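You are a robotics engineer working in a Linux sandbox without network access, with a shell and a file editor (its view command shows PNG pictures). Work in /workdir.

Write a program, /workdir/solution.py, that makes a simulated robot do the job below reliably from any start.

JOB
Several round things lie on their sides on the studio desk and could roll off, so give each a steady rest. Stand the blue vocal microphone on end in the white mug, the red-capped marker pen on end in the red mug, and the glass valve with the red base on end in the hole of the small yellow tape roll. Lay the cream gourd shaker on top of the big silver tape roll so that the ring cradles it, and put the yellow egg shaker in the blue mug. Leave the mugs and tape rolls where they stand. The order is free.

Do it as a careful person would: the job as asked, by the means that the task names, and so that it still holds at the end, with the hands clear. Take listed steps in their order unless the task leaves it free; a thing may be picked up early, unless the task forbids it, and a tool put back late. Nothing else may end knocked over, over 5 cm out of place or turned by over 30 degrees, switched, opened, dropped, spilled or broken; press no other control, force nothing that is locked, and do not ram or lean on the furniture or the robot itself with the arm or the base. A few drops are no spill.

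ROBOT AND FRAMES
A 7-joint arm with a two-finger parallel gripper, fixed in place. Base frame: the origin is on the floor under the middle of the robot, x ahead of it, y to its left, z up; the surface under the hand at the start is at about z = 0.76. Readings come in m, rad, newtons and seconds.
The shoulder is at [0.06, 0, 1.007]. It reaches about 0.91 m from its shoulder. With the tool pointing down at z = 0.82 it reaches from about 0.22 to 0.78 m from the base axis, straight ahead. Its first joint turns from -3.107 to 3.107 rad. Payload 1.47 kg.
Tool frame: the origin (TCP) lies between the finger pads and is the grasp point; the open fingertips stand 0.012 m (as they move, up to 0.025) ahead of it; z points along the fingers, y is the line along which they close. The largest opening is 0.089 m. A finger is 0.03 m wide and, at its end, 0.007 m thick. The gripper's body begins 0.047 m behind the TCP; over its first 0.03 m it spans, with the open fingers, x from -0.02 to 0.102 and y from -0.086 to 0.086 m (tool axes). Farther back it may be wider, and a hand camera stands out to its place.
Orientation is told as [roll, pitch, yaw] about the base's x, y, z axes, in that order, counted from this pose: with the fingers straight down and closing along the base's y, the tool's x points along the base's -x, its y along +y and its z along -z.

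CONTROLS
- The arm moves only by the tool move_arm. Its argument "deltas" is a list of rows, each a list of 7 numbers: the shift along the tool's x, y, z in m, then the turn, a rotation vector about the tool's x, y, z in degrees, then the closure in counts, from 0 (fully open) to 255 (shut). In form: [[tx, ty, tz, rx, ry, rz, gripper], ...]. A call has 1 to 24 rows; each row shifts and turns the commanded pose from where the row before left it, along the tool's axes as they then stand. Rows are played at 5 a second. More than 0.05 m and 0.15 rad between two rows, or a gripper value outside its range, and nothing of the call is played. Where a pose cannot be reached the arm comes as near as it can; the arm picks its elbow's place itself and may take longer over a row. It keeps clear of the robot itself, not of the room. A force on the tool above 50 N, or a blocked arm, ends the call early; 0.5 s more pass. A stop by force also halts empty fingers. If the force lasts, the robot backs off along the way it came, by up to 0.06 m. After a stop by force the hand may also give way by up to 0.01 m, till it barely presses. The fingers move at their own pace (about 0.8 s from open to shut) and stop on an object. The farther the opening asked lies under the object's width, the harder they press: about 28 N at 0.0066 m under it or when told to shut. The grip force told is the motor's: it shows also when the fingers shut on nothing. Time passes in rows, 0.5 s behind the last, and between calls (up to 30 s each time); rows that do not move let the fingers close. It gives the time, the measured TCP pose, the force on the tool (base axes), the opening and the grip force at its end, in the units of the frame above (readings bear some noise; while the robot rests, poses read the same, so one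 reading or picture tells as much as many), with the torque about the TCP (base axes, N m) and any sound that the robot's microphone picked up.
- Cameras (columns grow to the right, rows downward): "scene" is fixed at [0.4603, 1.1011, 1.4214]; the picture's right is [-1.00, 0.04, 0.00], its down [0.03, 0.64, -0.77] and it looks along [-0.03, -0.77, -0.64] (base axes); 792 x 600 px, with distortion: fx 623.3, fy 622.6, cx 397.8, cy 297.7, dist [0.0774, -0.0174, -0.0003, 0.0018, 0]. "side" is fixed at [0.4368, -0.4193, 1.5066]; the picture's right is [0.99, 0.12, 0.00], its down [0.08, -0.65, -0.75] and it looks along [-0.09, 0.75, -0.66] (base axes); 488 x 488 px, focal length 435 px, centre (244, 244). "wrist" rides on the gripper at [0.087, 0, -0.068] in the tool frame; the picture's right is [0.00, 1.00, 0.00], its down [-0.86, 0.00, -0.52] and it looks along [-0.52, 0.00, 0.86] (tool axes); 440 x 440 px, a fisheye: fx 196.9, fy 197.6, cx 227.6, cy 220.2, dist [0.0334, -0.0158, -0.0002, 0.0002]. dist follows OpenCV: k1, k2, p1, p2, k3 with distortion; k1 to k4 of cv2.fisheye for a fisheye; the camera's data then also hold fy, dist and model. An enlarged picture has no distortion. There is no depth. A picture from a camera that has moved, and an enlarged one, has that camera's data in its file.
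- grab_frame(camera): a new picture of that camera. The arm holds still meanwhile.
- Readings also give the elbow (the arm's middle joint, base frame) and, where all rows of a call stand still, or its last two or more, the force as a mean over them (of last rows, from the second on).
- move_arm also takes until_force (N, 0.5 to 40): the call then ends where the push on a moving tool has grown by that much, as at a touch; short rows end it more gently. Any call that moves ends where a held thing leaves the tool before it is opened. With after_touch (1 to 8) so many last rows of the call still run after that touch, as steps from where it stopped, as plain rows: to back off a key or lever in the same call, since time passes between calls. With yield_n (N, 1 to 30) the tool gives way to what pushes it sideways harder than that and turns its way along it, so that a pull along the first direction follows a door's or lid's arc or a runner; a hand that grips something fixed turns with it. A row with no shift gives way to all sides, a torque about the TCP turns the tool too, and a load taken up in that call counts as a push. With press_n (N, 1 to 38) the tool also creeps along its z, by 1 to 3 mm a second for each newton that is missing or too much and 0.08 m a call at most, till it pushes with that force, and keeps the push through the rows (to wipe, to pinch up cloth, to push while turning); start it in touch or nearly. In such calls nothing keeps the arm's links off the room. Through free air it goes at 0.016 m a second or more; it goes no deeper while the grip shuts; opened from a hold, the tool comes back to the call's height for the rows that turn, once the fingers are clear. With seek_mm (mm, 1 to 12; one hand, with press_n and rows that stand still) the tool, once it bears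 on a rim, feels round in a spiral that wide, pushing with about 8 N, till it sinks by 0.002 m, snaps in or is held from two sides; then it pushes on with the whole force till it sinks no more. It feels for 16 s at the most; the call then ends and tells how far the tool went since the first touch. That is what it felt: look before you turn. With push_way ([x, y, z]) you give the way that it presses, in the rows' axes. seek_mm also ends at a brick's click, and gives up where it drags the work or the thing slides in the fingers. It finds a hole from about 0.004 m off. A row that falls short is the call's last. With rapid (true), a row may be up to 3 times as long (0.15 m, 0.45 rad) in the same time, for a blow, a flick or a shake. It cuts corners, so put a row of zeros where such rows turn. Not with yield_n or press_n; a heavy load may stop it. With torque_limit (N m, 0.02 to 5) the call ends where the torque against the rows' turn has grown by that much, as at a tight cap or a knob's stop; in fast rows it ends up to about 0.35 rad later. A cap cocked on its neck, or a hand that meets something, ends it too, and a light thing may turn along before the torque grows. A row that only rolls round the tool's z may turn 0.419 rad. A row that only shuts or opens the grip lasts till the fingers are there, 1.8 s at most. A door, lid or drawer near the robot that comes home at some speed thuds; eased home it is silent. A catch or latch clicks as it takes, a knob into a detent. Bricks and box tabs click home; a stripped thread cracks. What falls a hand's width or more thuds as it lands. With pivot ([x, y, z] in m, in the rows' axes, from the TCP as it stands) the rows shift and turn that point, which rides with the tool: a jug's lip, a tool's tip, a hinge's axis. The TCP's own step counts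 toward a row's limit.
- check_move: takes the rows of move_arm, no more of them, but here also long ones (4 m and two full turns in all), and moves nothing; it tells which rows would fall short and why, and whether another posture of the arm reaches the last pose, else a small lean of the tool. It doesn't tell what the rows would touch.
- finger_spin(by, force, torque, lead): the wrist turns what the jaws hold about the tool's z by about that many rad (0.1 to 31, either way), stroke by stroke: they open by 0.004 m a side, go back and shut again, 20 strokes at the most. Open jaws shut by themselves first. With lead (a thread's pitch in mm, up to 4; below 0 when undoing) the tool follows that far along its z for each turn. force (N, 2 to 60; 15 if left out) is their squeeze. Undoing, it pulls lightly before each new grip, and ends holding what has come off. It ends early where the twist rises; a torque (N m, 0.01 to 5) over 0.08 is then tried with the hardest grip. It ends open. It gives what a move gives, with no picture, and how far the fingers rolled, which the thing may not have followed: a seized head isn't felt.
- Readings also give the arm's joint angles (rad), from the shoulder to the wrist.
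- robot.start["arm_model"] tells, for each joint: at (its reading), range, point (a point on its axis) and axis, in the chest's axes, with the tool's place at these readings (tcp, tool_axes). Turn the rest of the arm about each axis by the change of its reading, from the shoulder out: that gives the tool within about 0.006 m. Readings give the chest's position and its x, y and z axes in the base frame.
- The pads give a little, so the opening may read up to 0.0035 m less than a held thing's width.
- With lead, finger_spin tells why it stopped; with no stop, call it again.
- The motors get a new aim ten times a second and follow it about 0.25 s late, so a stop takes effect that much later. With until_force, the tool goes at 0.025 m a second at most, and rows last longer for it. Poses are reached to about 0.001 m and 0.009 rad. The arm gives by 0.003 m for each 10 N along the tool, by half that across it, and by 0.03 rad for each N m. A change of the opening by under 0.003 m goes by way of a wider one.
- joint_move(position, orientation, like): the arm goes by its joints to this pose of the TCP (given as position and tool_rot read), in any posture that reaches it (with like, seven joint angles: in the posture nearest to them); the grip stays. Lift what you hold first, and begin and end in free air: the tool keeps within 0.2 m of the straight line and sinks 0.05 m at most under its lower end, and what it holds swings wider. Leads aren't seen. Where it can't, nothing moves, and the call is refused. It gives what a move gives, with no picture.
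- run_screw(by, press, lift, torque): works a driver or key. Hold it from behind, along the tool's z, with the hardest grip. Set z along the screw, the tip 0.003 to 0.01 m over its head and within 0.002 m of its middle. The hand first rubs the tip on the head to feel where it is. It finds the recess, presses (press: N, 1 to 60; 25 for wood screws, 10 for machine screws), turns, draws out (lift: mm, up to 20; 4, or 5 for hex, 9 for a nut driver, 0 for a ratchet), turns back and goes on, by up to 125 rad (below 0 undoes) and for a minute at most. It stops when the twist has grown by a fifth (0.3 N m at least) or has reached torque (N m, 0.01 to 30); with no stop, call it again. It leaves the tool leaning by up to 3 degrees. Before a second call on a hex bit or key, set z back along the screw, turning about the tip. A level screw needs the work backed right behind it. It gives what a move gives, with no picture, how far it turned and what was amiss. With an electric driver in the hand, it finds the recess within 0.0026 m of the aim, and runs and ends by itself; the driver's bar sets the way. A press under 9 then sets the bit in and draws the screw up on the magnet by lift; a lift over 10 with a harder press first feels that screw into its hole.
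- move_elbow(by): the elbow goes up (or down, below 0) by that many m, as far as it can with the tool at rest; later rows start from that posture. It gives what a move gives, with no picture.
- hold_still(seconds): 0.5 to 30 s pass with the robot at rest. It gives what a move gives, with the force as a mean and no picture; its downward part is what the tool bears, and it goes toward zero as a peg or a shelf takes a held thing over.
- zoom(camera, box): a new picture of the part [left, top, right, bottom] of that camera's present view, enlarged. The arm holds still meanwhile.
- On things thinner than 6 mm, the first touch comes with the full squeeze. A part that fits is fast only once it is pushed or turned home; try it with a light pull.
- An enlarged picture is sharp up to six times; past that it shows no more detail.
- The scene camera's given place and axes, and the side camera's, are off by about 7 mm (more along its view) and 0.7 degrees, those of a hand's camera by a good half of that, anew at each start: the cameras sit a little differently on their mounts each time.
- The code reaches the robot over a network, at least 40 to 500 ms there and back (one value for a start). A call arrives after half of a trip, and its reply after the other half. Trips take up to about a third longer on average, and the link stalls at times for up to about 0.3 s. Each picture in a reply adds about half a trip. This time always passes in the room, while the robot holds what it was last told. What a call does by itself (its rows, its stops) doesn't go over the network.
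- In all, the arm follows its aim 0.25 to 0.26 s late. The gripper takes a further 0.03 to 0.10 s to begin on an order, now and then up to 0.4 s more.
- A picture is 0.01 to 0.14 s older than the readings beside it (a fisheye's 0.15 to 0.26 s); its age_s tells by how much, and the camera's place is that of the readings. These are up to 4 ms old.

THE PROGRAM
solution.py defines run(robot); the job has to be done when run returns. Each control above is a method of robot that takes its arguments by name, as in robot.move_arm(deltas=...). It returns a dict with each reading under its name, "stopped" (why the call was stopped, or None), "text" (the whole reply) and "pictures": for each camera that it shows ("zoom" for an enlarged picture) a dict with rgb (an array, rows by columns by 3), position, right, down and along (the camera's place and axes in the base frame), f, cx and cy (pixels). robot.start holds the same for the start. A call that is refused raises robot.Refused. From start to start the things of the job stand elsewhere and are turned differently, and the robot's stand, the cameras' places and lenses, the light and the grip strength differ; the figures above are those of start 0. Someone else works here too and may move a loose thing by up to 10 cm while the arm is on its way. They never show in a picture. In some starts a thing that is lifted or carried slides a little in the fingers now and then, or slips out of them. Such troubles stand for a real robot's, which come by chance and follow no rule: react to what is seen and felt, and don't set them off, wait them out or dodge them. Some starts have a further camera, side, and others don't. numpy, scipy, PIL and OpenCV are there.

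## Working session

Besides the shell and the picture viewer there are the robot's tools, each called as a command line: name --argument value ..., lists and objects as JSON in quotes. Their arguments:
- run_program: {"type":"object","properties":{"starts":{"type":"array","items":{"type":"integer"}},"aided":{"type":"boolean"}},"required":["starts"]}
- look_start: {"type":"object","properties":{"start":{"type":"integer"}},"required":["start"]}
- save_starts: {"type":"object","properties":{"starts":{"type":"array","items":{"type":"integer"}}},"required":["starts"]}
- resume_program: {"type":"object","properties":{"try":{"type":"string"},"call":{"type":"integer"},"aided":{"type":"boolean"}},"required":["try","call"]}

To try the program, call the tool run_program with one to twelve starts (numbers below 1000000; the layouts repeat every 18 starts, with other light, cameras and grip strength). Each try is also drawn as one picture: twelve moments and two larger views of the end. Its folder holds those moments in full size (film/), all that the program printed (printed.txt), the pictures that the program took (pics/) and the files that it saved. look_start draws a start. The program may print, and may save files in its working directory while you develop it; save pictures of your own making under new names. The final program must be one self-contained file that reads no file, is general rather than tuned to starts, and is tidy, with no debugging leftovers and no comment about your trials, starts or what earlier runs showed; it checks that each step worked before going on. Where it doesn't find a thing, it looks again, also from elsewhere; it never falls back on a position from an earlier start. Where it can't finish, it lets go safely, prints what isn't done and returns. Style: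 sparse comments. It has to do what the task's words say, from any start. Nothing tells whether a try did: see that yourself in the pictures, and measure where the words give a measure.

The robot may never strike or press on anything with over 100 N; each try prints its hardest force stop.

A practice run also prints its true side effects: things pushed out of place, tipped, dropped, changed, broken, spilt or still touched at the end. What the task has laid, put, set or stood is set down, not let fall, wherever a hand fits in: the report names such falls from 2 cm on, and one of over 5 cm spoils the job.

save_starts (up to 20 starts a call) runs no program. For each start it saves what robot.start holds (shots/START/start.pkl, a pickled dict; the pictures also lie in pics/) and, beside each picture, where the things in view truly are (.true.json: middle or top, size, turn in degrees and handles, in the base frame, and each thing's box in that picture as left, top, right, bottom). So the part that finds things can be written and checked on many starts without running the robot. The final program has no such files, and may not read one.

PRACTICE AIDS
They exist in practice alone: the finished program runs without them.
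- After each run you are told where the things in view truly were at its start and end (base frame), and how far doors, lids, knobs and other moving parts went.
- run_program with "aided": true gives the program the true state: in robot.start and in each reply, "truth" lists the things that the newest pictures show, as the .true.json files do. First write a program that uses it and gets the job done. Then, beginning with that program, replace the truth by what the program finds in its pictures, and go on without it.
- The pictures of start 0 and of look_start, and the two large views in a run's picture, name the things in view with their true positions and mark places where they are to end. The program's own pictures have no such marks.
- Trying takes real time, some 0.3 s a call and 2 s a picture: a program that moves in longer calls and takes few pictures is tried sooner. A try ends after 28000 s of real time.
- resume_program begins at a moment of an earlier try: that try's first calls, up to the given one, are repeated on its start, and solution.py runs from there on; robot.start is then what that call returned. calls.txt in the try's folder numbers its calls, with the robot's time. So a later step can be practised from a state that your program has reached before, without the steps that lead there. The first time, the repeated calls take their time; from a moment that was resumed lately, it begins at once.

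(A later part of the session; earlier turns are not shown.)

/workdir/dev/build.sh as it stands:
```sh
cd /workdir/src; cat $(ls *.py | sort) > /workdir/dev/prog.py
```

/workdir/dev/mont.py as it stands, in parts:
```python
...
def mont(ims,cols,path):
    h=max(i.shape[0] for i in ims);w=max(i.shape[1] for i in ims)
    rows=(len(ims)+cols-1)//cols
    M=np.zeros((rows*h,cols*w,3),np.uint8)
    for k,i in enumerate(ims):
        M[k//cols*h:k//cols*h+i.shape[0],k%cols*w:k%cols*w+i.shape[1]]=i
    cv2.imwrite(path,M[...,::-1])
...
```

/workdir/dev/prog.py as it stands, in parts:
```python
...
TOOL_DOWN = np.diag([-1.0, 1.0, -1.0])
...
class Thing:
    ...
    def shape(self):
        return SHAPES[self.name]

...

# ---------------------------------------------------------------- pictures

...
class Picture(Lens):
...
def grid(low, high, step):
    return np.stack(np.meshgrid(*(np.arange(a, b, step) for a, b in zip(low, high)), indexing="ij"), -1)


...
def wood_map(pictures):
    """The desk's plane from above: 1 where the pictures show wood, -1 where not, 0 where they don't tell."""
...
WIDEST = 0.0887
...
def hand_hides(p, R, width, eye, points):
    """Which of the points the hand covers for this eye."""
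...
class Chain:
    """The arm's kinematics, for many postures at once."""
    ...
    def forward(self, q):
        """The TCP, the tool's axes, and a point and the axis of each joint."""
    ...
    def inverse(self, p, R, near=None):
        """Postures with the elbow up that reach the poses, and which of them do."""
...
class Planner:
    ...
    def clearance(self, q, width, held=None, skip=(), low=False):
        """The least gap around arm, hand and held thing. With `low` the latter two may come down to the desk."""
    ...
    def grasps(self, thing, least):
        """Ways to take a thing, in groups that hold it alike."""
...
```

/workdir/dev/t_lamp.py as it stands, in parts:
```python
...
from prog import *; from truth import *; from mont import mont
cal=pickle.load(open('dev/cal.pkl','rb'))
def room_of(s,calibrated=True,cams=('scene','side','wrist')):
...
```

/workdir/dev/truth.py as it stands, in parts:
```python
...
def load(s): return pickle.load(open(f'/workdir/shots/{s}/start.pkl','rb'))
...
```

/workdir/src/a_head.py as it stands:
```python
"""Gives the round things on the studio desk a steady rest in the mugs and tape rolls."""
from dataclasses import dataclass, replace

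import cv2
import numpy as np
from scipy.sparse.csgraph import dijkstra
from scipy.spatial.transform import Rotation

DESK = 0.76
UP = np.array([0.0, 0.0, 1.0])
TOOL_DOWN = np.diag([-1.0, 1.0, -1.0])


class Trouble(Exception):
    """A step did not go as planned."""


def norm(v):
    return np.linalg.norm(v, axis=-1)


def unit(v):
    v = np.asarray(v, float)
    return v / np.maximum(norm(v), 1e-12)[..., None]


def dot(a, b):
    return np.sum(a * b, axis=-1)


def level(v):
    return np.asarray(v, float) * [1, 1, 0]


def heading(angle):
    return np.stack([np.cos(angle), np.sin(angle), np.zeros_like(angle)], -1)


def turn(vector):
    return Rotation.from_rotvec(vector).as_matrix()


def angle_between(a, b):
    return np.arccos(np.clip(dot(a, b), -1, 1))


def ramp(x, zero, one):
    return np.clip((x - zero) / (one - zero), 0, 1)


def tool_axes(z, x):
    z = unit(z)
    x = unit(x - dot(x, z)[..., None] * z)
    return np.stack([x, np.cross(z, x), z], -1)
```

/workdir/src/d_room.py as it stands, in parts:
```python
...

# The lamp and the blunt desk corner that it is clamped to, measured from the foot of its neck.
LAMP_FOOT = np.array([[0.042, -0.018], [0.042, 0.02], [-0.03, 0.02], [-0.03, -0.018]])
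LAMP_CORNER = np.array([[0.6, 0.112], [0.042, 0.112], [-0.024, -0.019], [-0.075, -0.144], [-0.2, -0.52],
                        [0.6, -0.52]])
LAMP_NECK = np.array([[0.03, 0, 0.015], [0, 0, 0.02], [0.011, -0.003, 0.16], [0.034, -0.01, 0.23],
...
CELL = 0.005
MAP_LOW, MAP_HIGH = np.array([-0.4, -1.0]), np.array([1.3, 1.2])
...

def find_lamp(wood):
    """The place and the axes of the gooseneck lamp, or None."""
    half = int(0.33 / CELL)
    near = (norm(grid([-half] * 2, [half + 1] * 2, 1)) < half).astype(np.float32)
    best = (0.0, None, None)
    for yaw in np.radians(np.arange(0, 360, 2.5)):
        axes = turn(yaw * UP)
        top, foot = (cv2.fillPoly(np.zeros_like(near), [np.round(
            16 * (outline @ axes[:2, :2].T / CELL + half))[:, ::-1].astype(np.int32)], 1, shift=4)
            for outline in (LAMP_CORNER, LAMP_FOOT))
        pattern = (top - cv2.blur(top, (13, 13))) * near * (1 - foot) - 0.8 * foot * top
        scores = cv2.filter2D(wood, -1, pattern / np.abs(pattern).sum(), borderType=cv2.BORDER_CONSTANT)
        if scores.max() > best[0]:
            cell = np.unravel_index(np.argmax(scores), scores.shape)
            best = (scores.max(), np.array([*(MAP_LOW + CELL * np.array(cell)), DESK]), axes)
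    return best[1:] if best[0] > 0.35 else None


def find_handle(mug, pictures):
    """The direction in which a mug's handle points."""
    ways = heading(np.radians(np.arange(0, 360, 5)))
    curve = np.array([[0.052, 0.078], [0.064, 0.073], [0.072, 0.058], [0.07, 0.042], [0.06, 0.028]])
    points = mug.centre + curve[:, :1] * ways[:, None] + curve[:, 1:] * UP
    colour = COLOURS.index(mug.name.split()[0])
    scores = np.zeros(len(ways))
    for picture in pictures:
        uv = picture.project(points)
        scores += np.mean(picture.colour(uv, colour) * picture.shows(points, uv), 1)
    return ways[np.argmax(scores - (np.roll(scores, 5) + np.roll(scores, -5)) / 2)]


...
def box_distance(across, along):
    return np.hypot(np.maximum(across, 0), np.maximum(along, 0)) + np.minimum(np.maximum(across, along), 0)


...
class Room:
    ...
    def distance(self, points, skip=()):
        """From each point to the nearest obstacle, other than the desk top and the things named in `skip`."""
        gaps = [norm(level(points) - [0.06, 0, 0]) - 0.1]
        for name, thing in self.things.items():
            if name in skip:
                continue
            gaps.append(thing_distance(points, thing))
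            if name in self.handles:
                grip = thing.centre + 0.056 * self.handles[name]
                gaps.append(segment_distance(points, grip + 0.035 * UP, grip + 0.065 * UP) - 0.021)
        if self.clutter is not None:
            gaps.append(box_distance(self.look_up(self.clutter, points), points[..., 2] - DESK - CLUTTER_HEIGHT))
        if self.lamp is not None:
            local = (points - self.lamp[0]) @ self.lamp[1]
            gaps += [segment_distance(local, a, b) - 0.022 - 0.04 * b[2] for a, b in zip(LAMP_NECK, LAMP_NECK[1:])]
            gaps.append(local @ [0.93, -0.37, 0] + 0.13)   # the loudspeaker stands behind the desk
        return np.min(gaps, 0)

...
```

View /workdir/v/a.png

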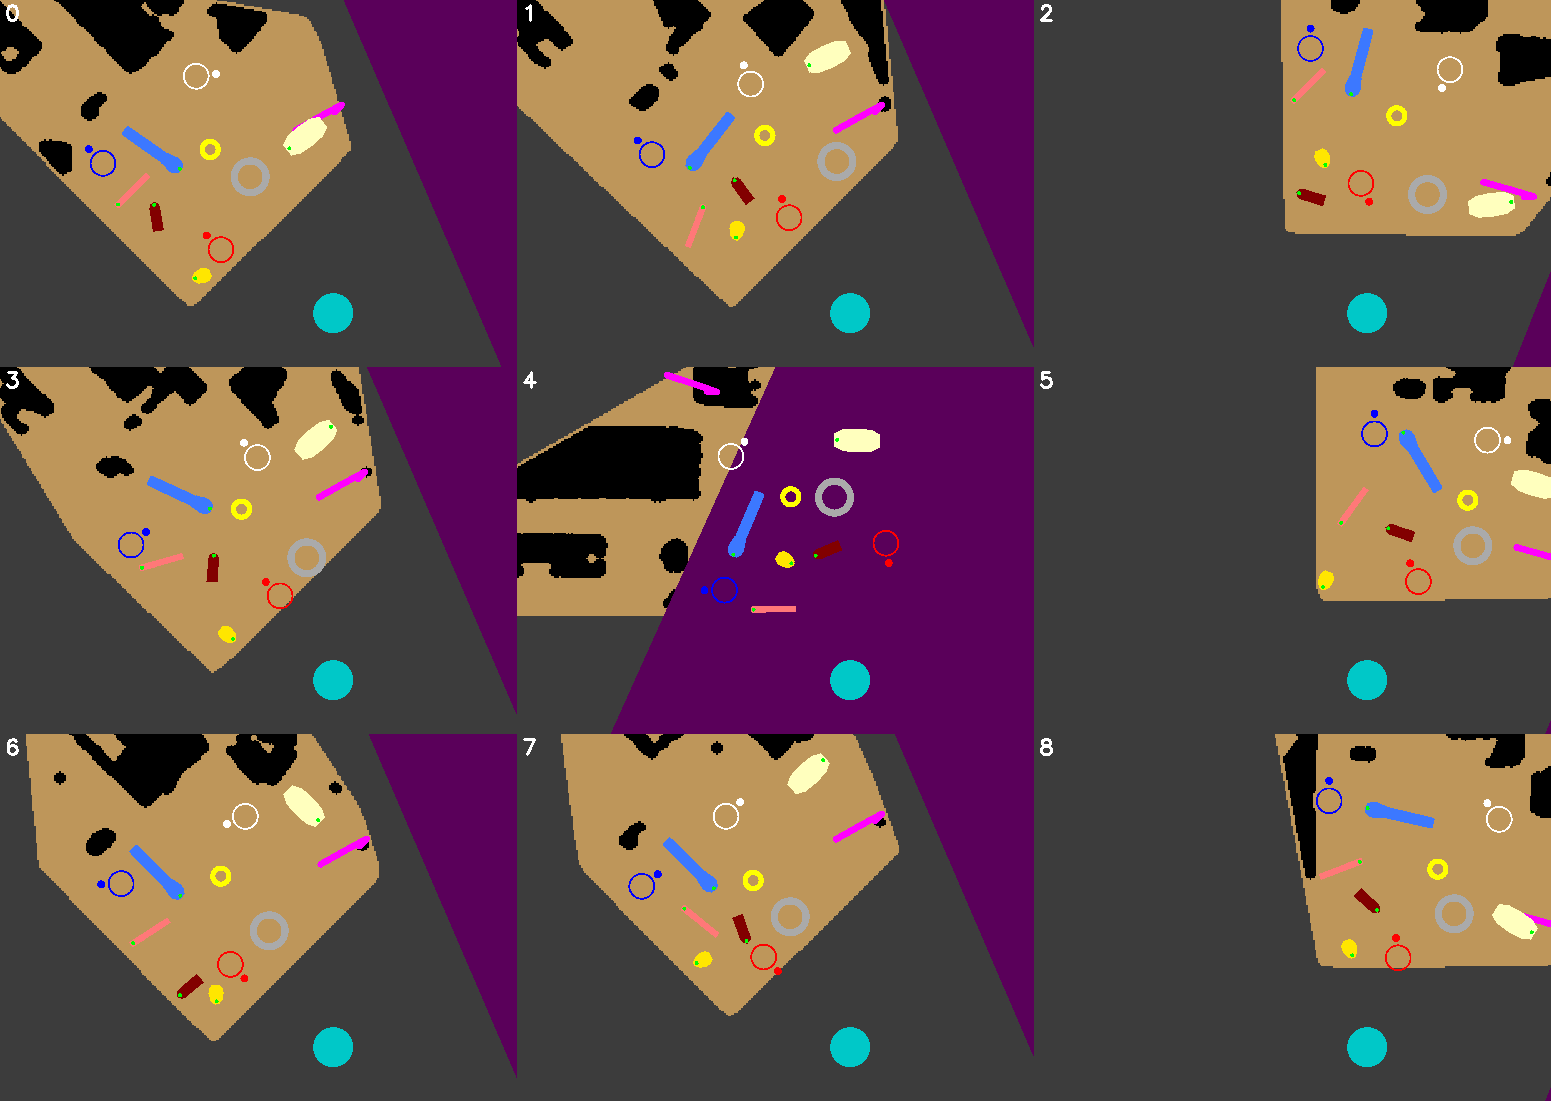

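```bash
cd /workdir; export OPENBLAS_NUM_THREADS=1; cat > /tmp/d.py <<'E'
import sys,time; sys.path.insert(0,'/workdir/dev')
from prog import *; from truth import *
rooms=pickle.load(open('dev/rooms.pkl','rb'))
for s in range(18):
    st=load(s); ch=Chain(st); q=np.array([st['joint angles']]); p,R,_,_=ch.forward(q)
    print(s,st['chest position'],np.round(st['chest axes'],3).tolist(),np.round(p[0]-st['position'],4),np.round(st['position'],2), None if rooms[s].lamp is None else np.round(rooms[s].lamp[0][:2],2))
st=load(3); room=rooms[3]; pl=Planner(Chain(st),room)
om=pl.moves
def mv(cost,p,R,outer,legs,skip,least):
    q,ok=pl.chain.inverse(p,R); print(len(p),ok.sum(),np.round(pl.clearance(q,legs[0][1],None,skip,True),3)); return om(cost,p,R,outer,legs,skip,least)
pl.moves=mv
pl.grasps(room.things['egg'],0.002)
E
python3 /tmp/d.py | head -40
```

```text
0 [0.0, 0.0001, 1.007] [[1.0, 0.0, 0.0], [-0.0, 1.0, 0.0], [0.0, 0.0, 1.0]] [-0.0003  0.0002 -0.0004] [0.15 0.48 1.1 ] [ 0.68 -0.03]
1 [0.0, 0.0002, 1.007] [[1.0, 0.0, 0.0], [-0.0, 1.0, 0.0], [0.0, 0.0, 1.0]] [ 0.0001 -0.      0.0006] [0.35 0.28 1.15] [ 0.68 -0.09]
2 [0.0, 0.0, 1.0072] [[1.0, -0.0, 0.0], [0.0, 1.0, 0.0], [0.0, 0.0, 1.0]] [ 0.0001 -0.0001 -0.    ] [0.37 0.12 1.09] [ 0.41 -0.5 ]
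3 [0.0001, 0.0001, 1.0071] [[1.0, 0.0, 0.0], [-0.0, 1.0, 0.0], [0.0, 0.0, 1.0]] [0.0007 0.     0.0004] [ 0.39 -0.07  1.12] [ 0.68 -0.09]
4 [0.0001, -0.0001, 1.007] [[1.0, -0.0, 0.0], [0.0, 1.0, 0.0], [0.0, 0.0, 1.0]] [-0.0002 -0.0001  0.    ] [0.32 0.25 1.15] [0.92 0.4 ]
5 [0.0001, 0.0, 1.007] [[1.0, -0.0, 0.0], [0.0, 1.0, 0.0], [0.0, 0.0, 1.0]] [-0.0001  0.0001 -0.0002] [0.47 0.22 1.09] [ 0.42 -0.6 ]
6 [0.0001, 0.0001, 1.0069] [[1.0, 0.0, 0.0], [-0.0, 1.0, 0.0], [0.0, 0.0, 1.0]] [-0.     -0.0001 -0.0003] [0.1  0.47 1.13] [ 0.68 -0.1 ]
7 [-0.0, -0.0, 1.007] [[1.0, 0.0, 0.0], [-0.0, 1.0, 0.0], [0.0, 0.0, 1.0]] [0.0004 0.     0.0002] [0.1  0.41 1.08] [ 0.76 -0.09]
8 [-0.0001, 0.0001, 1.0071] [[1.0, -0.0, 0.0], [0.0, 1.0, 0.0], [0.0, 0.0, 1.0]] [0.0003 0.0006 0.0002] [ 0.37 -0.09  1.09] [ 0.42 -0.6 ]
9 [-0.0, 0.0002, 1.0067] [[1.0, 0.0, 0.0], [-0.0, 1.0, 0.0], [0.0, 0.0, 1.0]] [-0.0002 -0.0001 -0.0001] [0.37 0.25 1.14] [ 0.68 -0.09]
10 [-0.0001, 0.0001, 1.0069] [[1.0, 0.0, 0.0], [-0.0, 1.0, 0.0], [0.0, 0.0, 1.0]] [ 0.0004 -0.0001  0.0007] [0.48 0.24 1.11] [ 0.72 -0.06]
11 [0.0, 0.0, 1.0071] [[1.0, 0.0, 0.0], [-0.0, 1.0, 0.0], [0.0, 0.0, 1.0]] [0.     0.0002 0.0007] [0.33 0.42 1.13] [ 0.65 -0.06]
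12 [0.0002, 0.0, 1.007] [[1.0, 0.0, 0.0], [-0.0, 1.0, 0.0], [0.0, 0.0, 1.0]] [ 0.0007 -0.0003  0.0003] [0.38 0.11 1.08] [ 0.62 -0.03]
13 [-0.0002, 0.0001, 1.007] [[1.0, 0.0, 0.0], [-0.0, 1.0, 0.0], [0.0, 0.0, 1.0]] [-0.0004 -0.0002 -0.0001] [0.17 0.31 1.17] [ 0.68 -0.1 ]
14 [-0.0, 0.0, 1.0071] [[1.0, 0.0, 0.0], [-0.0, 1.0, 0.0], [0.0, 0.0, 1.0]] [-0.0004 -0.0001 -0.0002] [0.38 0.09 1.14] [ 0.68 -0.1 ]
15 [0.0001, 0.0, 1.0069] [[1.0, 0.0, 0.0], [-0.0, 1.0, 0.0], [0.0, 0.0, 1.0]] [ 0.0002 -0.      0.0001] [ 0.41 -0.05  1.11] [ 0.72 -0.14]
16 [0.0, 0.0, 1.007] [[1.0, 0.0, 0.0], [0.0, 1.0, 0.0], [0.0, 0.0, 1.0]] [ 0.0001 -0.0003  0.0004] [ 0.39 -0.02  1.1 ] [ 0.68 -0.1 ]
17 [0.0001, 0.0001, 1.007] [[1.0, 0.0, 0.0], [-0.0, 1.0, 0.0], [0.0, 0.0, 1.0]] [ 0.0003 -0.0005  0.0002] [0.43 0.04 1.13] [ 0.69 -0.09]
7 6 [-0.12  -0.112 -0.124 -0.098 -0.121 -0.08  -0.114]
7 6 [-0.12  -0.112 -0.124 -0.098 -0.121 -0.08  -0.114]
7 7 [-0.12  -0.112 -0.124 -0.098 -0.121 -0.08  -0.114]
7 7 [-0.12  -0.112 -0.124 -0.098 -0.121 -0.08  -0.114]
7 6 [-0.145 -0.139 -0.146 -0.128 -0.142 -0.112 -0.143]
7 6 [-0.145 -0.139 -0.146 -0.128 -0.142 -0.113 -0.143]
7 7 [-0.145 -0.139 -0.146 -0.128 -0.142 -0.112 -0.143]
7 7 [-0.145 -0.139 -0.146 -0.128 -0.142 -0.113 -0.143]
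7 6 [-0.072 -0.064 -0.075 -0.052 -0.073 -0.04  -0.07 ]
7 6 [-0.072 -0.064 -0.075 -0.052 -0.073 -0.039 -0.07 ]
7 7 [-0.072 -0.064 -0.075 -0.052 -0.073 -0.04  -0.07 ]
7 7 [-0.072 -0.064 -0.075 -0.052 -0.073 -0.039 -0.07 ]
5 3 [-0.06  -0.137 -0.11  -0.138 -0.075]
5 3 [-0.06  -0.137 -0.11  -0.138 -0.075]
5 3 [-0.06  -0.137 -0.11  -0.138 -0.075]
5 3 [-0.06  -0.137 -0.11  -0.138 -0.075]
5 3 [-0.016 -0.011 -0.019 -0.004 -0.021]
5 3 [-0.016 -0.011 -0.019 -0.004 -0.021]
5 5 [-0.017 -0.011 -0.019 -0.004 -0.021]
5 5 [-0.017 -0.011 -0.019 -0.004 -0.021]
```

```bash
cd /workdir; export OPENBLAS_NUM_THREADS=1; python3 - <<'E'
import re
f='src/d_room.py'; s=open(f).read()
s=s.replace("""# The lamp and the blunt desk corner that it is clamped to, measured from the foot of its neck.""","""# The gooseneck lamp and the end of the desk that it is clamped to, measured from the foot of its neck.""")
s=s.replace("""LAMP_CORNER = np.array([[0.6, 0.112], [0.042, 0.112], [-0.024, -0.019], [-0.075, -0.144], [-0.2, -0.52],
                        [0.6, -0.52]])""","""DESK_END = np.array([[0.74, 0.112], [0.042, 0.112], [-0.024, -0.019], [-0.075, -0.144], [-0.2, -0.52],
                     [0.74, -0.52]])""")
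a=s.index("def find_lamp"); b=s.index("def find_handle")
s=s[:a]+'''def find_lamp(wood):
    """The place and the axes of the gooseneck lamp, or None."""
    half = int(0.8 / CELL)
    offsets = CELL * grid([-half] * 2, [half + 1] * 2, 1)
    best = (0.0, None, None)
    for yaw in np.radians(np.arange(0, 360, 1.5)):
        axes = turn(yaw * UP)
        top, foot = (cv2.fillPoly(np.zeros(offsets.shape[:2], np.float32), [np.round(
            16 * (outline @ axes[:2, :2].T / CELL + half))[:, ::-1].astype(np.int32)], 1, shift=4)
            for outline in (DESK_END, LAMP_FOOT))
        pattern = (top - cv2.blur(top, (13, 13))) * (offsets @ axes[:2, 1] > -0.35) * (1 - foot) - 0.8 * foot * top
        scores = cv2.filter2D(wood, -1, pattern / np.abs(pattern).sum(), borderType=cv2.BORDER_CONSTANT)
        if scores.max() > best[0]:
            cell = np.unravel_index(np.argmax(scores), scores.shape)
            best = (scores.max(), np.array([*(MAP_LOW + CELL * np.array(cell)), DESK]), axes)
    print(round(best[0],2),end=' ')
    return best[1:] if best[0] > 0.35 else None


'''+s[b:]
s=s.replace("gaps = [norm(level(points) - [0.06, 0, 0]) - 0.1]","gaps = [box_distance(norm(level(points) - SHOULDER) - 0.09, points[..., 2] - 1.07)]")
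open(f,'w').write(s)
f='src/a_head.py'; s=open(f).read()
s=s.replace("TOOL_DOWN =","SHOULDER = np.array([0.06, 0.0, 0.0])\nTOOL_DOWN =")
open(f,'w').write(s)
E
sh dev/build.sh; python3 dev/t_lamp.py
```

```text
0.6 0.58 0 ([0.68, -0.025], 135) ([0.67, -0.015], 135) [0, 0, 178] 14.3
0.61 0.58 1 ([0.68, -0.095], 135) ([0.685, -0.095], 135) [0, 1, 0] 14.4
0.6 0.55 2 ([0.41, -0.495], 90) ([0.41, -0.5], 90) [5, 1, 2] 14.4
0.54 0.55 3 ([0.68, -0.095], 135) ([0.67, -0.08], 135) [1, 6, 112] 13.7
0.4 0.38 4 ([0.35, 0.455], 88) ([0.35, 0.455], 87) [0, 3, 98] 13.2
0.7 0.42 5 ([0.415, -0.595], 90) ([1.045, -0.37], 180) [0, 1, 5] 13.8
0.58 0.39 6 ([0.68, -0.095], 135) ([0.665, -0.12], 134) [2, 5, 2] 16.1
0.54 0.53 7 ([0.755, -0.095], 135) ([0.745, -0.095], 135) [2, 0, 5] 16.2
0.69 0.62 8 ([0.415, -0.595], 90) ([0.415, -0.59], 90) [0, 1, 1] 14.5
0.63 0.57 9 ([0.68, -0.095], 135) ([0.67, -0.105], 134) [5, 4, 3] 15.9
0.49 0.44 10 ([0.71, -0.055], 135) ([0.745, -0.085], 135) [1, 3, 2] 16.5
0.56 0.52 11 ([0.64, -0.055], 135) ([0.65, -0.06], 135) [0, 2, 2] 17.0
0.53 0.55 12 ([0.615, -0.025], 135) ([0.615, -0.025], 135) [0, 5, 145] 15.2
0.48 0.44 13 ([0.665, -0.095], 135) ([0.665, -0.095], 135) [56, 5, 114] 15.6
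0.59 0.53 14 ([0.68, -0.095], 135) ([0.67, -0.1], 135) [5, 2, 153] 15.9
0.55 0.59 15 ([0.715, -0.13], 135) ([0.715, -0.135], 135) [0, 3, 1] 17.2
0.59 0.46 16 ([0.675, -0.09], 135) ([0.695, -0.075], 135) [0, 4, 134] 18.3
0.63 0.51 17 ([0.68, -0.095], 135) ([0.67, -0.105], 135) [4, 2, 3] 17.5
```

```bash
cd /workdir; export OPENBLAS_NUM_THREADS=1; cat > /tmp/d.py <<'E'
import sys,time; sys.path.insert(0,'/workdir/dev')
from prog import *; from truth import *; from mont import mont
cal=pickle.load(open('dev/cal.pkl','rb'))
s=4; st=load(s); p=np.array(st['position'])
P=[Picture(st['pictures'][c],cal[s].get(c,np.zeros(6)),lambda e,x,n:hand_hides(p,TOOL_DOWN,WIDEST,e,x)) for c in ('scene','side','wrist')]
w=wood_map(P)
mont([st['pictures'][c]['rgb'] for c in ('scene','side','wrist')]+[np.repeat(((w+1)*127).astype(np.uint8)[::-1,::-1,None],3,2)],2,'v/a.png')
E
python3 /tmp/d.py
```

```text
(no output)
```

View /workdir/v/a.png

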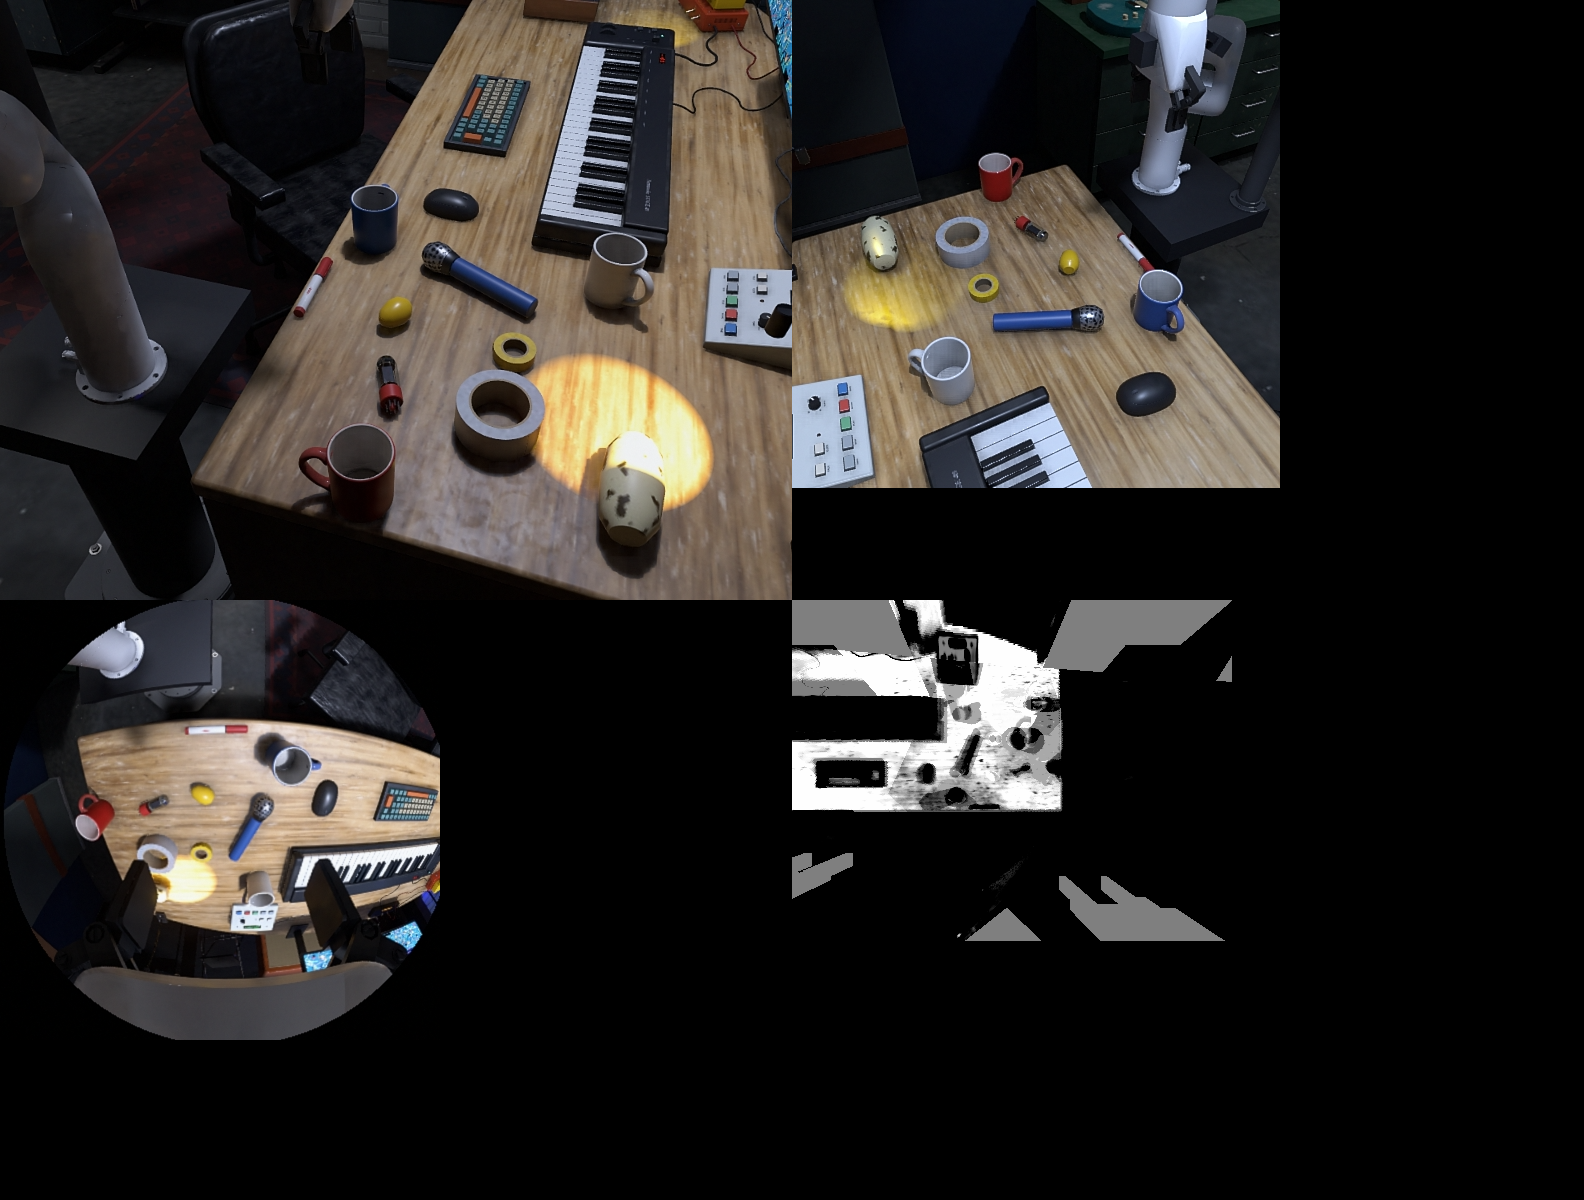

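```bash
cd /workdir; export OPENBLAS_NUM_THREADS=1; python3 - <<'E'
f='src/d_room.py'; s=open(f).read()
a=s.index("def find_lamp"); b=s.index("def find_handle")
s=s[:a]+'''def find_lamp(wood):
    """The place and the axes of the gooseneck lamp, or None."""
    def best_fit(stride, yaws):
        cell, chart = stride * CELL, cv2.blur(wood, (stride, stride))[::stride, ::stride]
        half = int(0.9 / cell)
        offsets = cell * grid([-half] * 2, [half + 1] * 2, 1)
        fits = []
        for yaw in yaws:
            axes = turn(yaw * UP)[:2, :2]
            top, foot = (cv2.fillPoly(np.zeros(offsets.shape[:2], np.float32), [np.round(
                16 * (outline @ axes.T / cell + half))[:, ::-1].astype(np.int32)], 1, shift=4)
                for outline in (DESK_END, LAMP_FOOT))
            edge, beyond = (cv2.blur(top, (int(size / cell) | 1,) * 2) for size in (0.07, 0.4))
            pattern = (top - edge - 0.3 * beyond * (1 - top)) * (offsets @ axes[:, 1] > -0.35) * (1 - foot)
            pattern -= 0.8 * foot * top
            scores = cv2.filter2D(chart, -1, pattern / np.abs(pattern).sum(), borderType=cv2.BORDER_CONSTANT)
            place = MAP_LOW + cell * np.array(np.unravel_index(np.argmax(scores), scores.shape))
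            fits.append((scores.max(), yaw, *place))
        return max(fits)

    _, yaw, _, _ = best_fit(3, np.radians(np.arange(0, 360, 3)))
    score, yaw, x, y = best_fit(1, yaw + np.radians(np.arange(-3, 3.1, 0.75)))
    print(round(score,2),end=' ')
    return (np.array([x, y, DESK]), turn(yaw * UP)) if score > 0.35 else None


'''+s[b:]
open(f,'w').write(s)
E
sh dev/build.sh; python3 dev/t_lamp.py
```

```text
0.75 0.74 0 ([0.675, -0.025], 134) ([0.665, -0.02], 134) [0, 0, 178] 3.5
0.77 0.74 1 ([0.675, -0.095], 134) ([0.675, -0.095], 134) [0, 1, 0] 3.2
0.75 0.7 2 ([0.41, -0.495], 90) ([0.41, -0.5], 90) [5, 1, 2] 2.9
0.69 0.69 3 ([0.675, -0.095], 134) ([0.67, -0.08], 135) [1, 6, 112] 3.3
0.61 0.55 4 ([1.005, -0.05], 178) ([1.0, -0.055], 179) [0, 3, 98] 3.2
0.78 0.55 5 ([0.415, -0.595], 90) ([0.32, 0.235], 20) [0, 1, 5] 3.4
0.72 0.58 6 ([0.675, -0.095], 134) ([0.645, -0.115], 132) [2, 5, 2] 3.6
0.71 0.69 7 ([0.75, -0.095], 134) ([0.745, -0.095], 135) [2, 0, 5] 3.7
0.79 0.75 8 ([0.415, -0.595], 90) ([0.415, -0.59], 90) [0, 1, 1] 3.5
0.8 0.74 9 ([0.675, -0.095], 134) ([0.665, -0.095], 134) [5, 4, 3] 3.2
0.68 0.57 10 ([0.705, -0.055], 134) ([0.71, -0.05], 135) [1, 3, 2] 3.3
0.72 0.68 11 ([0.635, -0.055], 134) ([0.645, -0.065], 134) [0, 2, 2] 3.4
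0.67 0.66 12 ([0.61, -0.025], 135) ([0.61, -0.025], 135) [0, 5, 145] 3.4
0.64 0.6 13 ([0.665, -0.095], 134) ([0.665, -0.095], 135) [56, 5, 114] 3.4
0.72 0.61 14 ([0.675, -0.095], 134) ([0.665, -0.1], 134) [5, 2, 153] 3.6
0.71 0.69 15 ([0.71, -0.135], 134) ([0.71, -0.135], 134) [0, 3, 1] 3.4
0.74 0.64 16 ([0.67, -0.095], 134) ([0.675, -0.095], 135) [0, 4, 134] 3.3
0.77 0.66 17 ([0.675, -0.095], 134) ([0.665, -0.105], 134) [4, 2, 3] 3.4
```

```bash
cd /workdir; export OPENBLAS_NUM_THREADS=1; sed -i '/print(round(score,2),end/d' src/d_room.py; sh dev/build.sh; (python3 dev/t_plan.py 0 1 2 3 4 5 6 7 8 > /tmp/p1.txt &  python3 dev/t_plan.py 9 10 11 12 13 14 15 16 17 > /tmp/p2.txt; wait); cat /tmp/p1.txt /tmp/p2.txt | sed 's/\[.*\]//' | sort -k2,2 -s
```

```text
0 egg direct cost 3.4 g0.2 e2.8 tilt0 pitch0 s-4 w68 | place tilt30  route 1 t 4.8 0.0
1 egg direct cost 1.9 g0.0 e1.6 tilt0 pitch0 s-4 w68 | place tilt18  route 1 t 5.8 0.0
2 egg direct cost 2.9 g0.0 e2.7 tilt0 pitch0 s-4 w68 | place tilt30  route 2 t 4.2 0.1
3 egg direct cost 1.4 g0.0 e1.0 tilt0 pitch0 s-4 w68 | place tilt10  route 1 t 4.5 0.0
4 egg direct cost 0.1 g0.0 e0.0 tilt0 pitch-0 s-4 w68 | place tilt0  route 2 t 3.5 0.1
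5 egg direct cost 1.8 g0.2 e1.1 tilt0 pitch0 s-4 w68 | place tilt10  route 1 t 5.8 0.0
6 egg direct cost 3.2 g0.4 e2.3 tilt0 pitch0 s-4 w68 | place tilt26  route 1 t 5.1 0.0
7 egg direct cost 2.3 g0.0 e2.0 tilt0 pitch-0 s-4 w68 | place tilt22  route 2 t 4.1 0.1
8 egg direct cost 2.3 g0.5 e1.4 tilt0 pitch-0 s-4 w68 | place tilt14  route 1 t 3.7 0.0
9 egg direct cost 1.8 g0.0 e1.6 tilt0 pitch-0 s-4 w68 | place tilt18  route 2 t 6.2 0.1
10 egg direct cost 3.3 g0.0 e3.1 tilt0 pitch-0 s-4 w68 | place tilt35  route 2 t 5.5 0.1
11 egg direct cost 2.1 g0.0 e1.8 tilt0 pitch-0 s-4 w68 | place tilt18  route 1 t 4.3 0.0
12 egg direct cost 2.1 g0.0 e1.8 tilt0 pitch-0 s-4 w68 | place tilt18  route 1 t 5.1 0.0
13 egg direct cost 2.3 g0.0 e2.0 tilt0 pitch-0 s-4 w68 | place tilt22  route 2 t 5.1 0.2
14 egg direct cost 2.4 g0.0 e2.3 tilt0 pitch-0 s-4 w68 | place tilt26  route 2 t 3.8 0.2
15 egg direct cost 1.9 g0.0 e1.6 tilt0 pitch0 s-4 w68 | place tilt18  route 1 t 4.4 0.0
16 egg direct cost 2.4 g0.0 e2.1 tilt0 pitch-0 s-4 w68 | place tilt22  route 1 t 3.3 0.0
17 egg direct cost 1.8 g0.0 e1.4 tilt0 pitch-0 s-4 w68 | place tilt14  route 1 t 4.8 0.0
0 gourd direct cost 1.7 g1.2 e0.4 tilt16 pitch0 s-0 w89 | place tilt0  route 3 t 10.9 0.3
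1 gourd direct cost 5.0 g3.6 e1.2 tilt41 pitch40 s15 w89 | place tilt40  route 2 t 6.6 0.4
2 gourd direct cost 1.8 g1.2 e0.5 tilt20 pitch-20 s-1 w89 | place tilt20  route 2 t 7.9 0.1
3 gourd direct cost 4.4 g3.3 e0.8 tilt34 pitch-30 s-16 w89 | place tilt30  route 2 t 6.8 0.8
4 gourd direct cost 0.8 g0.3 e0.4 tilt8 pitch-0 s0 w89 | place tilt0  route 1 t 11.4 0.0
5 gourd direct cost 2.9 g2.0 e0.8 tilt34 pitch-30 s-1 w89 | place tilt30  route 2 t 9.6 0.1
6 gourd direct cost 2.8 g2.2 e0.3 tilt33 pitch-10 s-1 w89 | place tilt10  route 2 t 7.4 0.1
7 gourd direct cost 5.7 g4.6 e0.8 tilt43 pitch-40 s-16 w89 | place tilt40  route 2 t 3.8 0.2
8 gourd direct cost 1.6 g1.1 e0.4 tilt19 pitch10 s1 w89 | place tilt10  route 2 t 11.3 0.3
9 gourd direct cost 0.9 g0.2 e0.4 tilt10 pitch10 s1 w89 | place tilt10  route 3 t 11.3 1.0
10 gourd direct cost 2.5 g1.9 e0.5 tilt21 pitch20 s16 w89 | place tilt20  route 1 t 10.3 0.0
11 gourd NONE 0 11.6
12 gourd direct cost 2.9 g2.4 e0.3 tilt37 pitch20 s4 w89 | place tilt20  route 2 t 7.1 0.1
13 gourd NONE 0 11.5
14 gourd direct cost 0.8 g0.3 e0.4 tilt8 pitch-0 s-0 w89 | place tilt0  route 1 t 11.3 0.0
15 gourd direct cost 3.3 g2.8 e0.4 tilt38 pitch30 s4 w89 | place tilt30  route 2 t 6.8 0.1
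16 gourd direct cost 5.1 g4.1 e0.8 tilt43 pitch-40 s-16 w89 | place tilt40  route 2 t 4.8 0.1
17 gourd direct cost 1.2 g0.6 e0.4 tilt16 pitch-0 s0 w89 | place tilt0  route 3 t 6.8 2.0
0 microphone direct cost 0.5 g0.1 e0.2 tilt17 pitch20 s26 w56 | place tilt70  route 2 t 4.5 0.8
1 microphone direct cost 0.5 g0.0 e0.1 tilt27 pitch30 s29 w56 | place tilt60  route 2 t 7.1 1.1
2 microphone direct cost 0.5 g0.1 e0.2 tilt17 pitch20 s26 w56 | place tilt70  route 2 t 4.7 1.0
3 microphone direct cost 0.5 g0.1 e0.2 tilt17 pitch20 s26 w56 | place tilt70  route 3 t 3.9 1.7
4 microphone direct cost 0.5 g0.0 e0.1 tilt27 pitch30 s29 w56 | place tilt60  route 2 t 5.6 0.7
5 microphone direct cost 2.0 g1.2 e0.3 tilt11 pitch10 s24 w56 | place tilt80  route 2 t 4.7 0.6
6 microphone direct cost 0.5 g0.1 e0.2 tilt17 pitch20 s26 w56 | place tilt70  route 3 t 3.4 1.0
7 microphone direct cost 0.5 g0.1 e0.2 tilt17 pitch20 s26 w56 | place tilt70  route 2 t 3.4 0.6
8 microphone direct cost 1.0 g0.4 e0.1 tilt19 pitch20 s26 w56 | place tilt70  route 2 t 5.0 0.7
9 microphone direct cost 1.5 g1.0 e0.2 tilt11 pitch10 s24 w56 | place tilt80  route 2 t 6.1 1.0
10 microphone direct cost 5.1 g3.9 e0.8 tilt24 pitch-0 s10 w56 | place tilt90  route 3 t 5.4 1.3
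11 microphone direct cost 0.7 g0.1 e0.3 tilt17 pitch20 s26 w56 | place tilt70  route 2 t 6.2 1.4
12 microphone direct cost 0.4 g0.0 e0.1 tilt27 pitch30 s29 w56 | place tilt60  route 2 t 6.2 0.8
13 microphone direct cost 4.2 g3.0 e0.8 tilt15 pitch-10 s20 w56 | place tilt100  route 3 t 3.3 1.4
14 microphone direct cost 0.5 g0.1 e0.2 tilt17 pitch20 s26 w56 | place tilt70  route 2 t 5.2 1.0
15 microphone direct cost 1.2 g0.7 e0.2 tilt7 pitch10 s24 w56 | place tilt80  route 2 t 3.4 0.3
16 microphone direct cost 4.0 g3.4 e0.2 tilt20 pitch-10 s20 w56 | place tilt100  route 3 t 3.5 1.3
17 microphone direct cost 0.5 g0.1 e0.2 tilt17 pitch20 s26 w56 | place tilt70  route 2 t 4.4 1.0
0 pen direct cost 3.3 g2.6 e0.4 tilt13 pitch10 s50 w42 | place tilt80  route 2 t 3.7 0.5
1 pen direct cost 1.2 g0.5 e0.4 tilt30 pitch30 s55 w42 | place tilt60  route 2 t 7.4 1.2
2 pen direct cost 1.2 g0.5 e0.4 tilt30 pitch30 s55 w42 | place tilt60  route 2 t 5.9 0.8
3 pen NONE 0 3.9
4 pen direct cost 3.3 g2.4 e0.5 tilt10 pitch10 s50 w42 | place tilt80  route 2 t 4.8 1.5
5 pen direct cost 1.3 g0.5 e0.4 tilt40 pitch40 s58 w42 | place tilt50  route 2 t 6.2 0.9
6 pen direct cost 1.9 g1.1 e0.4 tilt10 pitch10 s50 w42 | place tilt80  route 2 t 3.2 0.4
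7 pen direct cost 4.7 g2.5 e1.9 tilt0 pitch-0 s46 w42 | place tilt90  route 2 t 1.6 0.5
8 pen direct cost 1.2 g0.5 e0.4 tilt30 pitch30 s55 w42 | place tilt60  route 2 t 6.3 1.2
9 pen direct cost 1.3 g0.5 e0.4 tilt30 pitch30 s55 w42 | place tilt60  route 2 t 7.8 0.6
10 pen direct cost 1.7 g1.0 e0.4 tilt10 pitch10 s50 w42 | place tilt80  route 2 t 4.8 0.8
11 pen direct cost 1.4 g0.3 e0.8 tilt20 pitch20 s46 w42 | place tilt70  route 2 t 5.1 0.7
12 pen direct cost 1.3 g0.5 e0.4 tilt40 pitch40 s58 w42 | place tilt50  route 2 t 6.3 1.3
13 pen direct cost 2.0 g1.3 e0.4 tilt10 pitch10 s50 w42 | place tilt80  route 3 t 4.2 1.4
14 pen NONE 0 3.4
15 pen direct cost 5.1 g3.6 e1.2 tilt13 pitch10 s43 w30 | place tilt80  route 2 t 2.9 1.0
16 pen direct cost 1.7 g1.0 e0.4 tilt10 pitch10 s50 w42 | place tilt80  route 2 t 2.7 0.8
17 pen direct cost 1.8 g0.6 e0.8 tilt20 pitch20 s46 w42 | place tilt70  route 2 t 4.2 0.4
0 valve direct cost 1.3 g1.0 e0.0 tilt20 pitch20 s23 w55 | place tilt70  route 2 t 3.9 0.2
1 valve direct cost 0.7 g0.3 e0.1 tilt30 pitch30 s23 w55 | place tilt60  route 2 t 3.7 0.2
2 valve direct cost 0.7 g0.3 e0.1 tilt30 pitch30 s23 w55 | place tilt60  route 2 t 3.8 0.3
3 valve direct cost 0.6 g0.3 e0.1 tilt30 pitch30 s23 w55 | place tilt60  route 2 t 3.6 0.1
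4 valve direct cost 0.5 g0.0 e0.1 tilt40 pitch40 s23 w55 | place tilt50  route 2 t 5.0 0.2
5 valve direct cost 0.5 g0.0 e0.1 tilt40 pitch40 s23 w55 | place tilt50  route 1 t 3.9 0.0
6 valve direct cost 0.7 g0.3 e0.1 tilt30 pitch30 s23 w55 | place tilt60  route 1 t 3.2 0.0
7 valve LAY cost 3.8 g3.7 e0.0 tilt0 pitch0 s18 w55 | place tilt0  route 1 t 5.3 0.0
8 valve direct cost 1.9 g0.7 e0.8 tilt30 pitch30 s23 w55 | place tilt60  route 2 t 3.1 0.2
9 valve direct cost 0.7 g0.3 e0.1 tilt30 pitch30 s23 w55 | place tilt60  route 2 t 4.3 0.1
10 valve direct cost 0.5 g0.0 e0.1 tilt40 pitch40 s23 w55 | place tilt50  route 1 t 4.3 0.0
11 valve direct cost 0.6 g0.3 e0.1 tilt30 pitch30 s23 w55 | place tilt60  route 2 t 3.7 0.1
12 valve direct cost 1.3 g1.0 e0.0 tilt20 pitch20 s23 w55 | place tilt70  route 2 t 3.1 0.2
13 valve direct cost 1.3 g1.0 e0.0 tilt20 pitch20 s23 w55 | place tilt70  route 2 t 2.4 0.2
14 valve direct cost 1.3 g1.0 e0.0 tilt20 pitch20 s23 w55 | place tilt70  route 2 t 3.8 0.2
15 valve direct cost 0.5 g0.0 e0.1 tilt40 pitch40 s23 w55 | place tilt50  route 1 t 3.6 0.0
16 valve direct cost 0.4 g0.0 e0.1 tilt40 pitch40 s23 w55 | place tilt50  route 2 t 3.5 0.2
17 valve direct cost 1.0 g0.5 e0.1 tilt40 pitch40 s23 w55 | place tilt50  route 1 t 3.1 0.0
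```

```bash
cd /workdir; export OPENBLAS_NUM_THREADS=1; python3 dev/v_room.py 3 7 10 11 13 14 15 16 4
```

```text
(no output)
```

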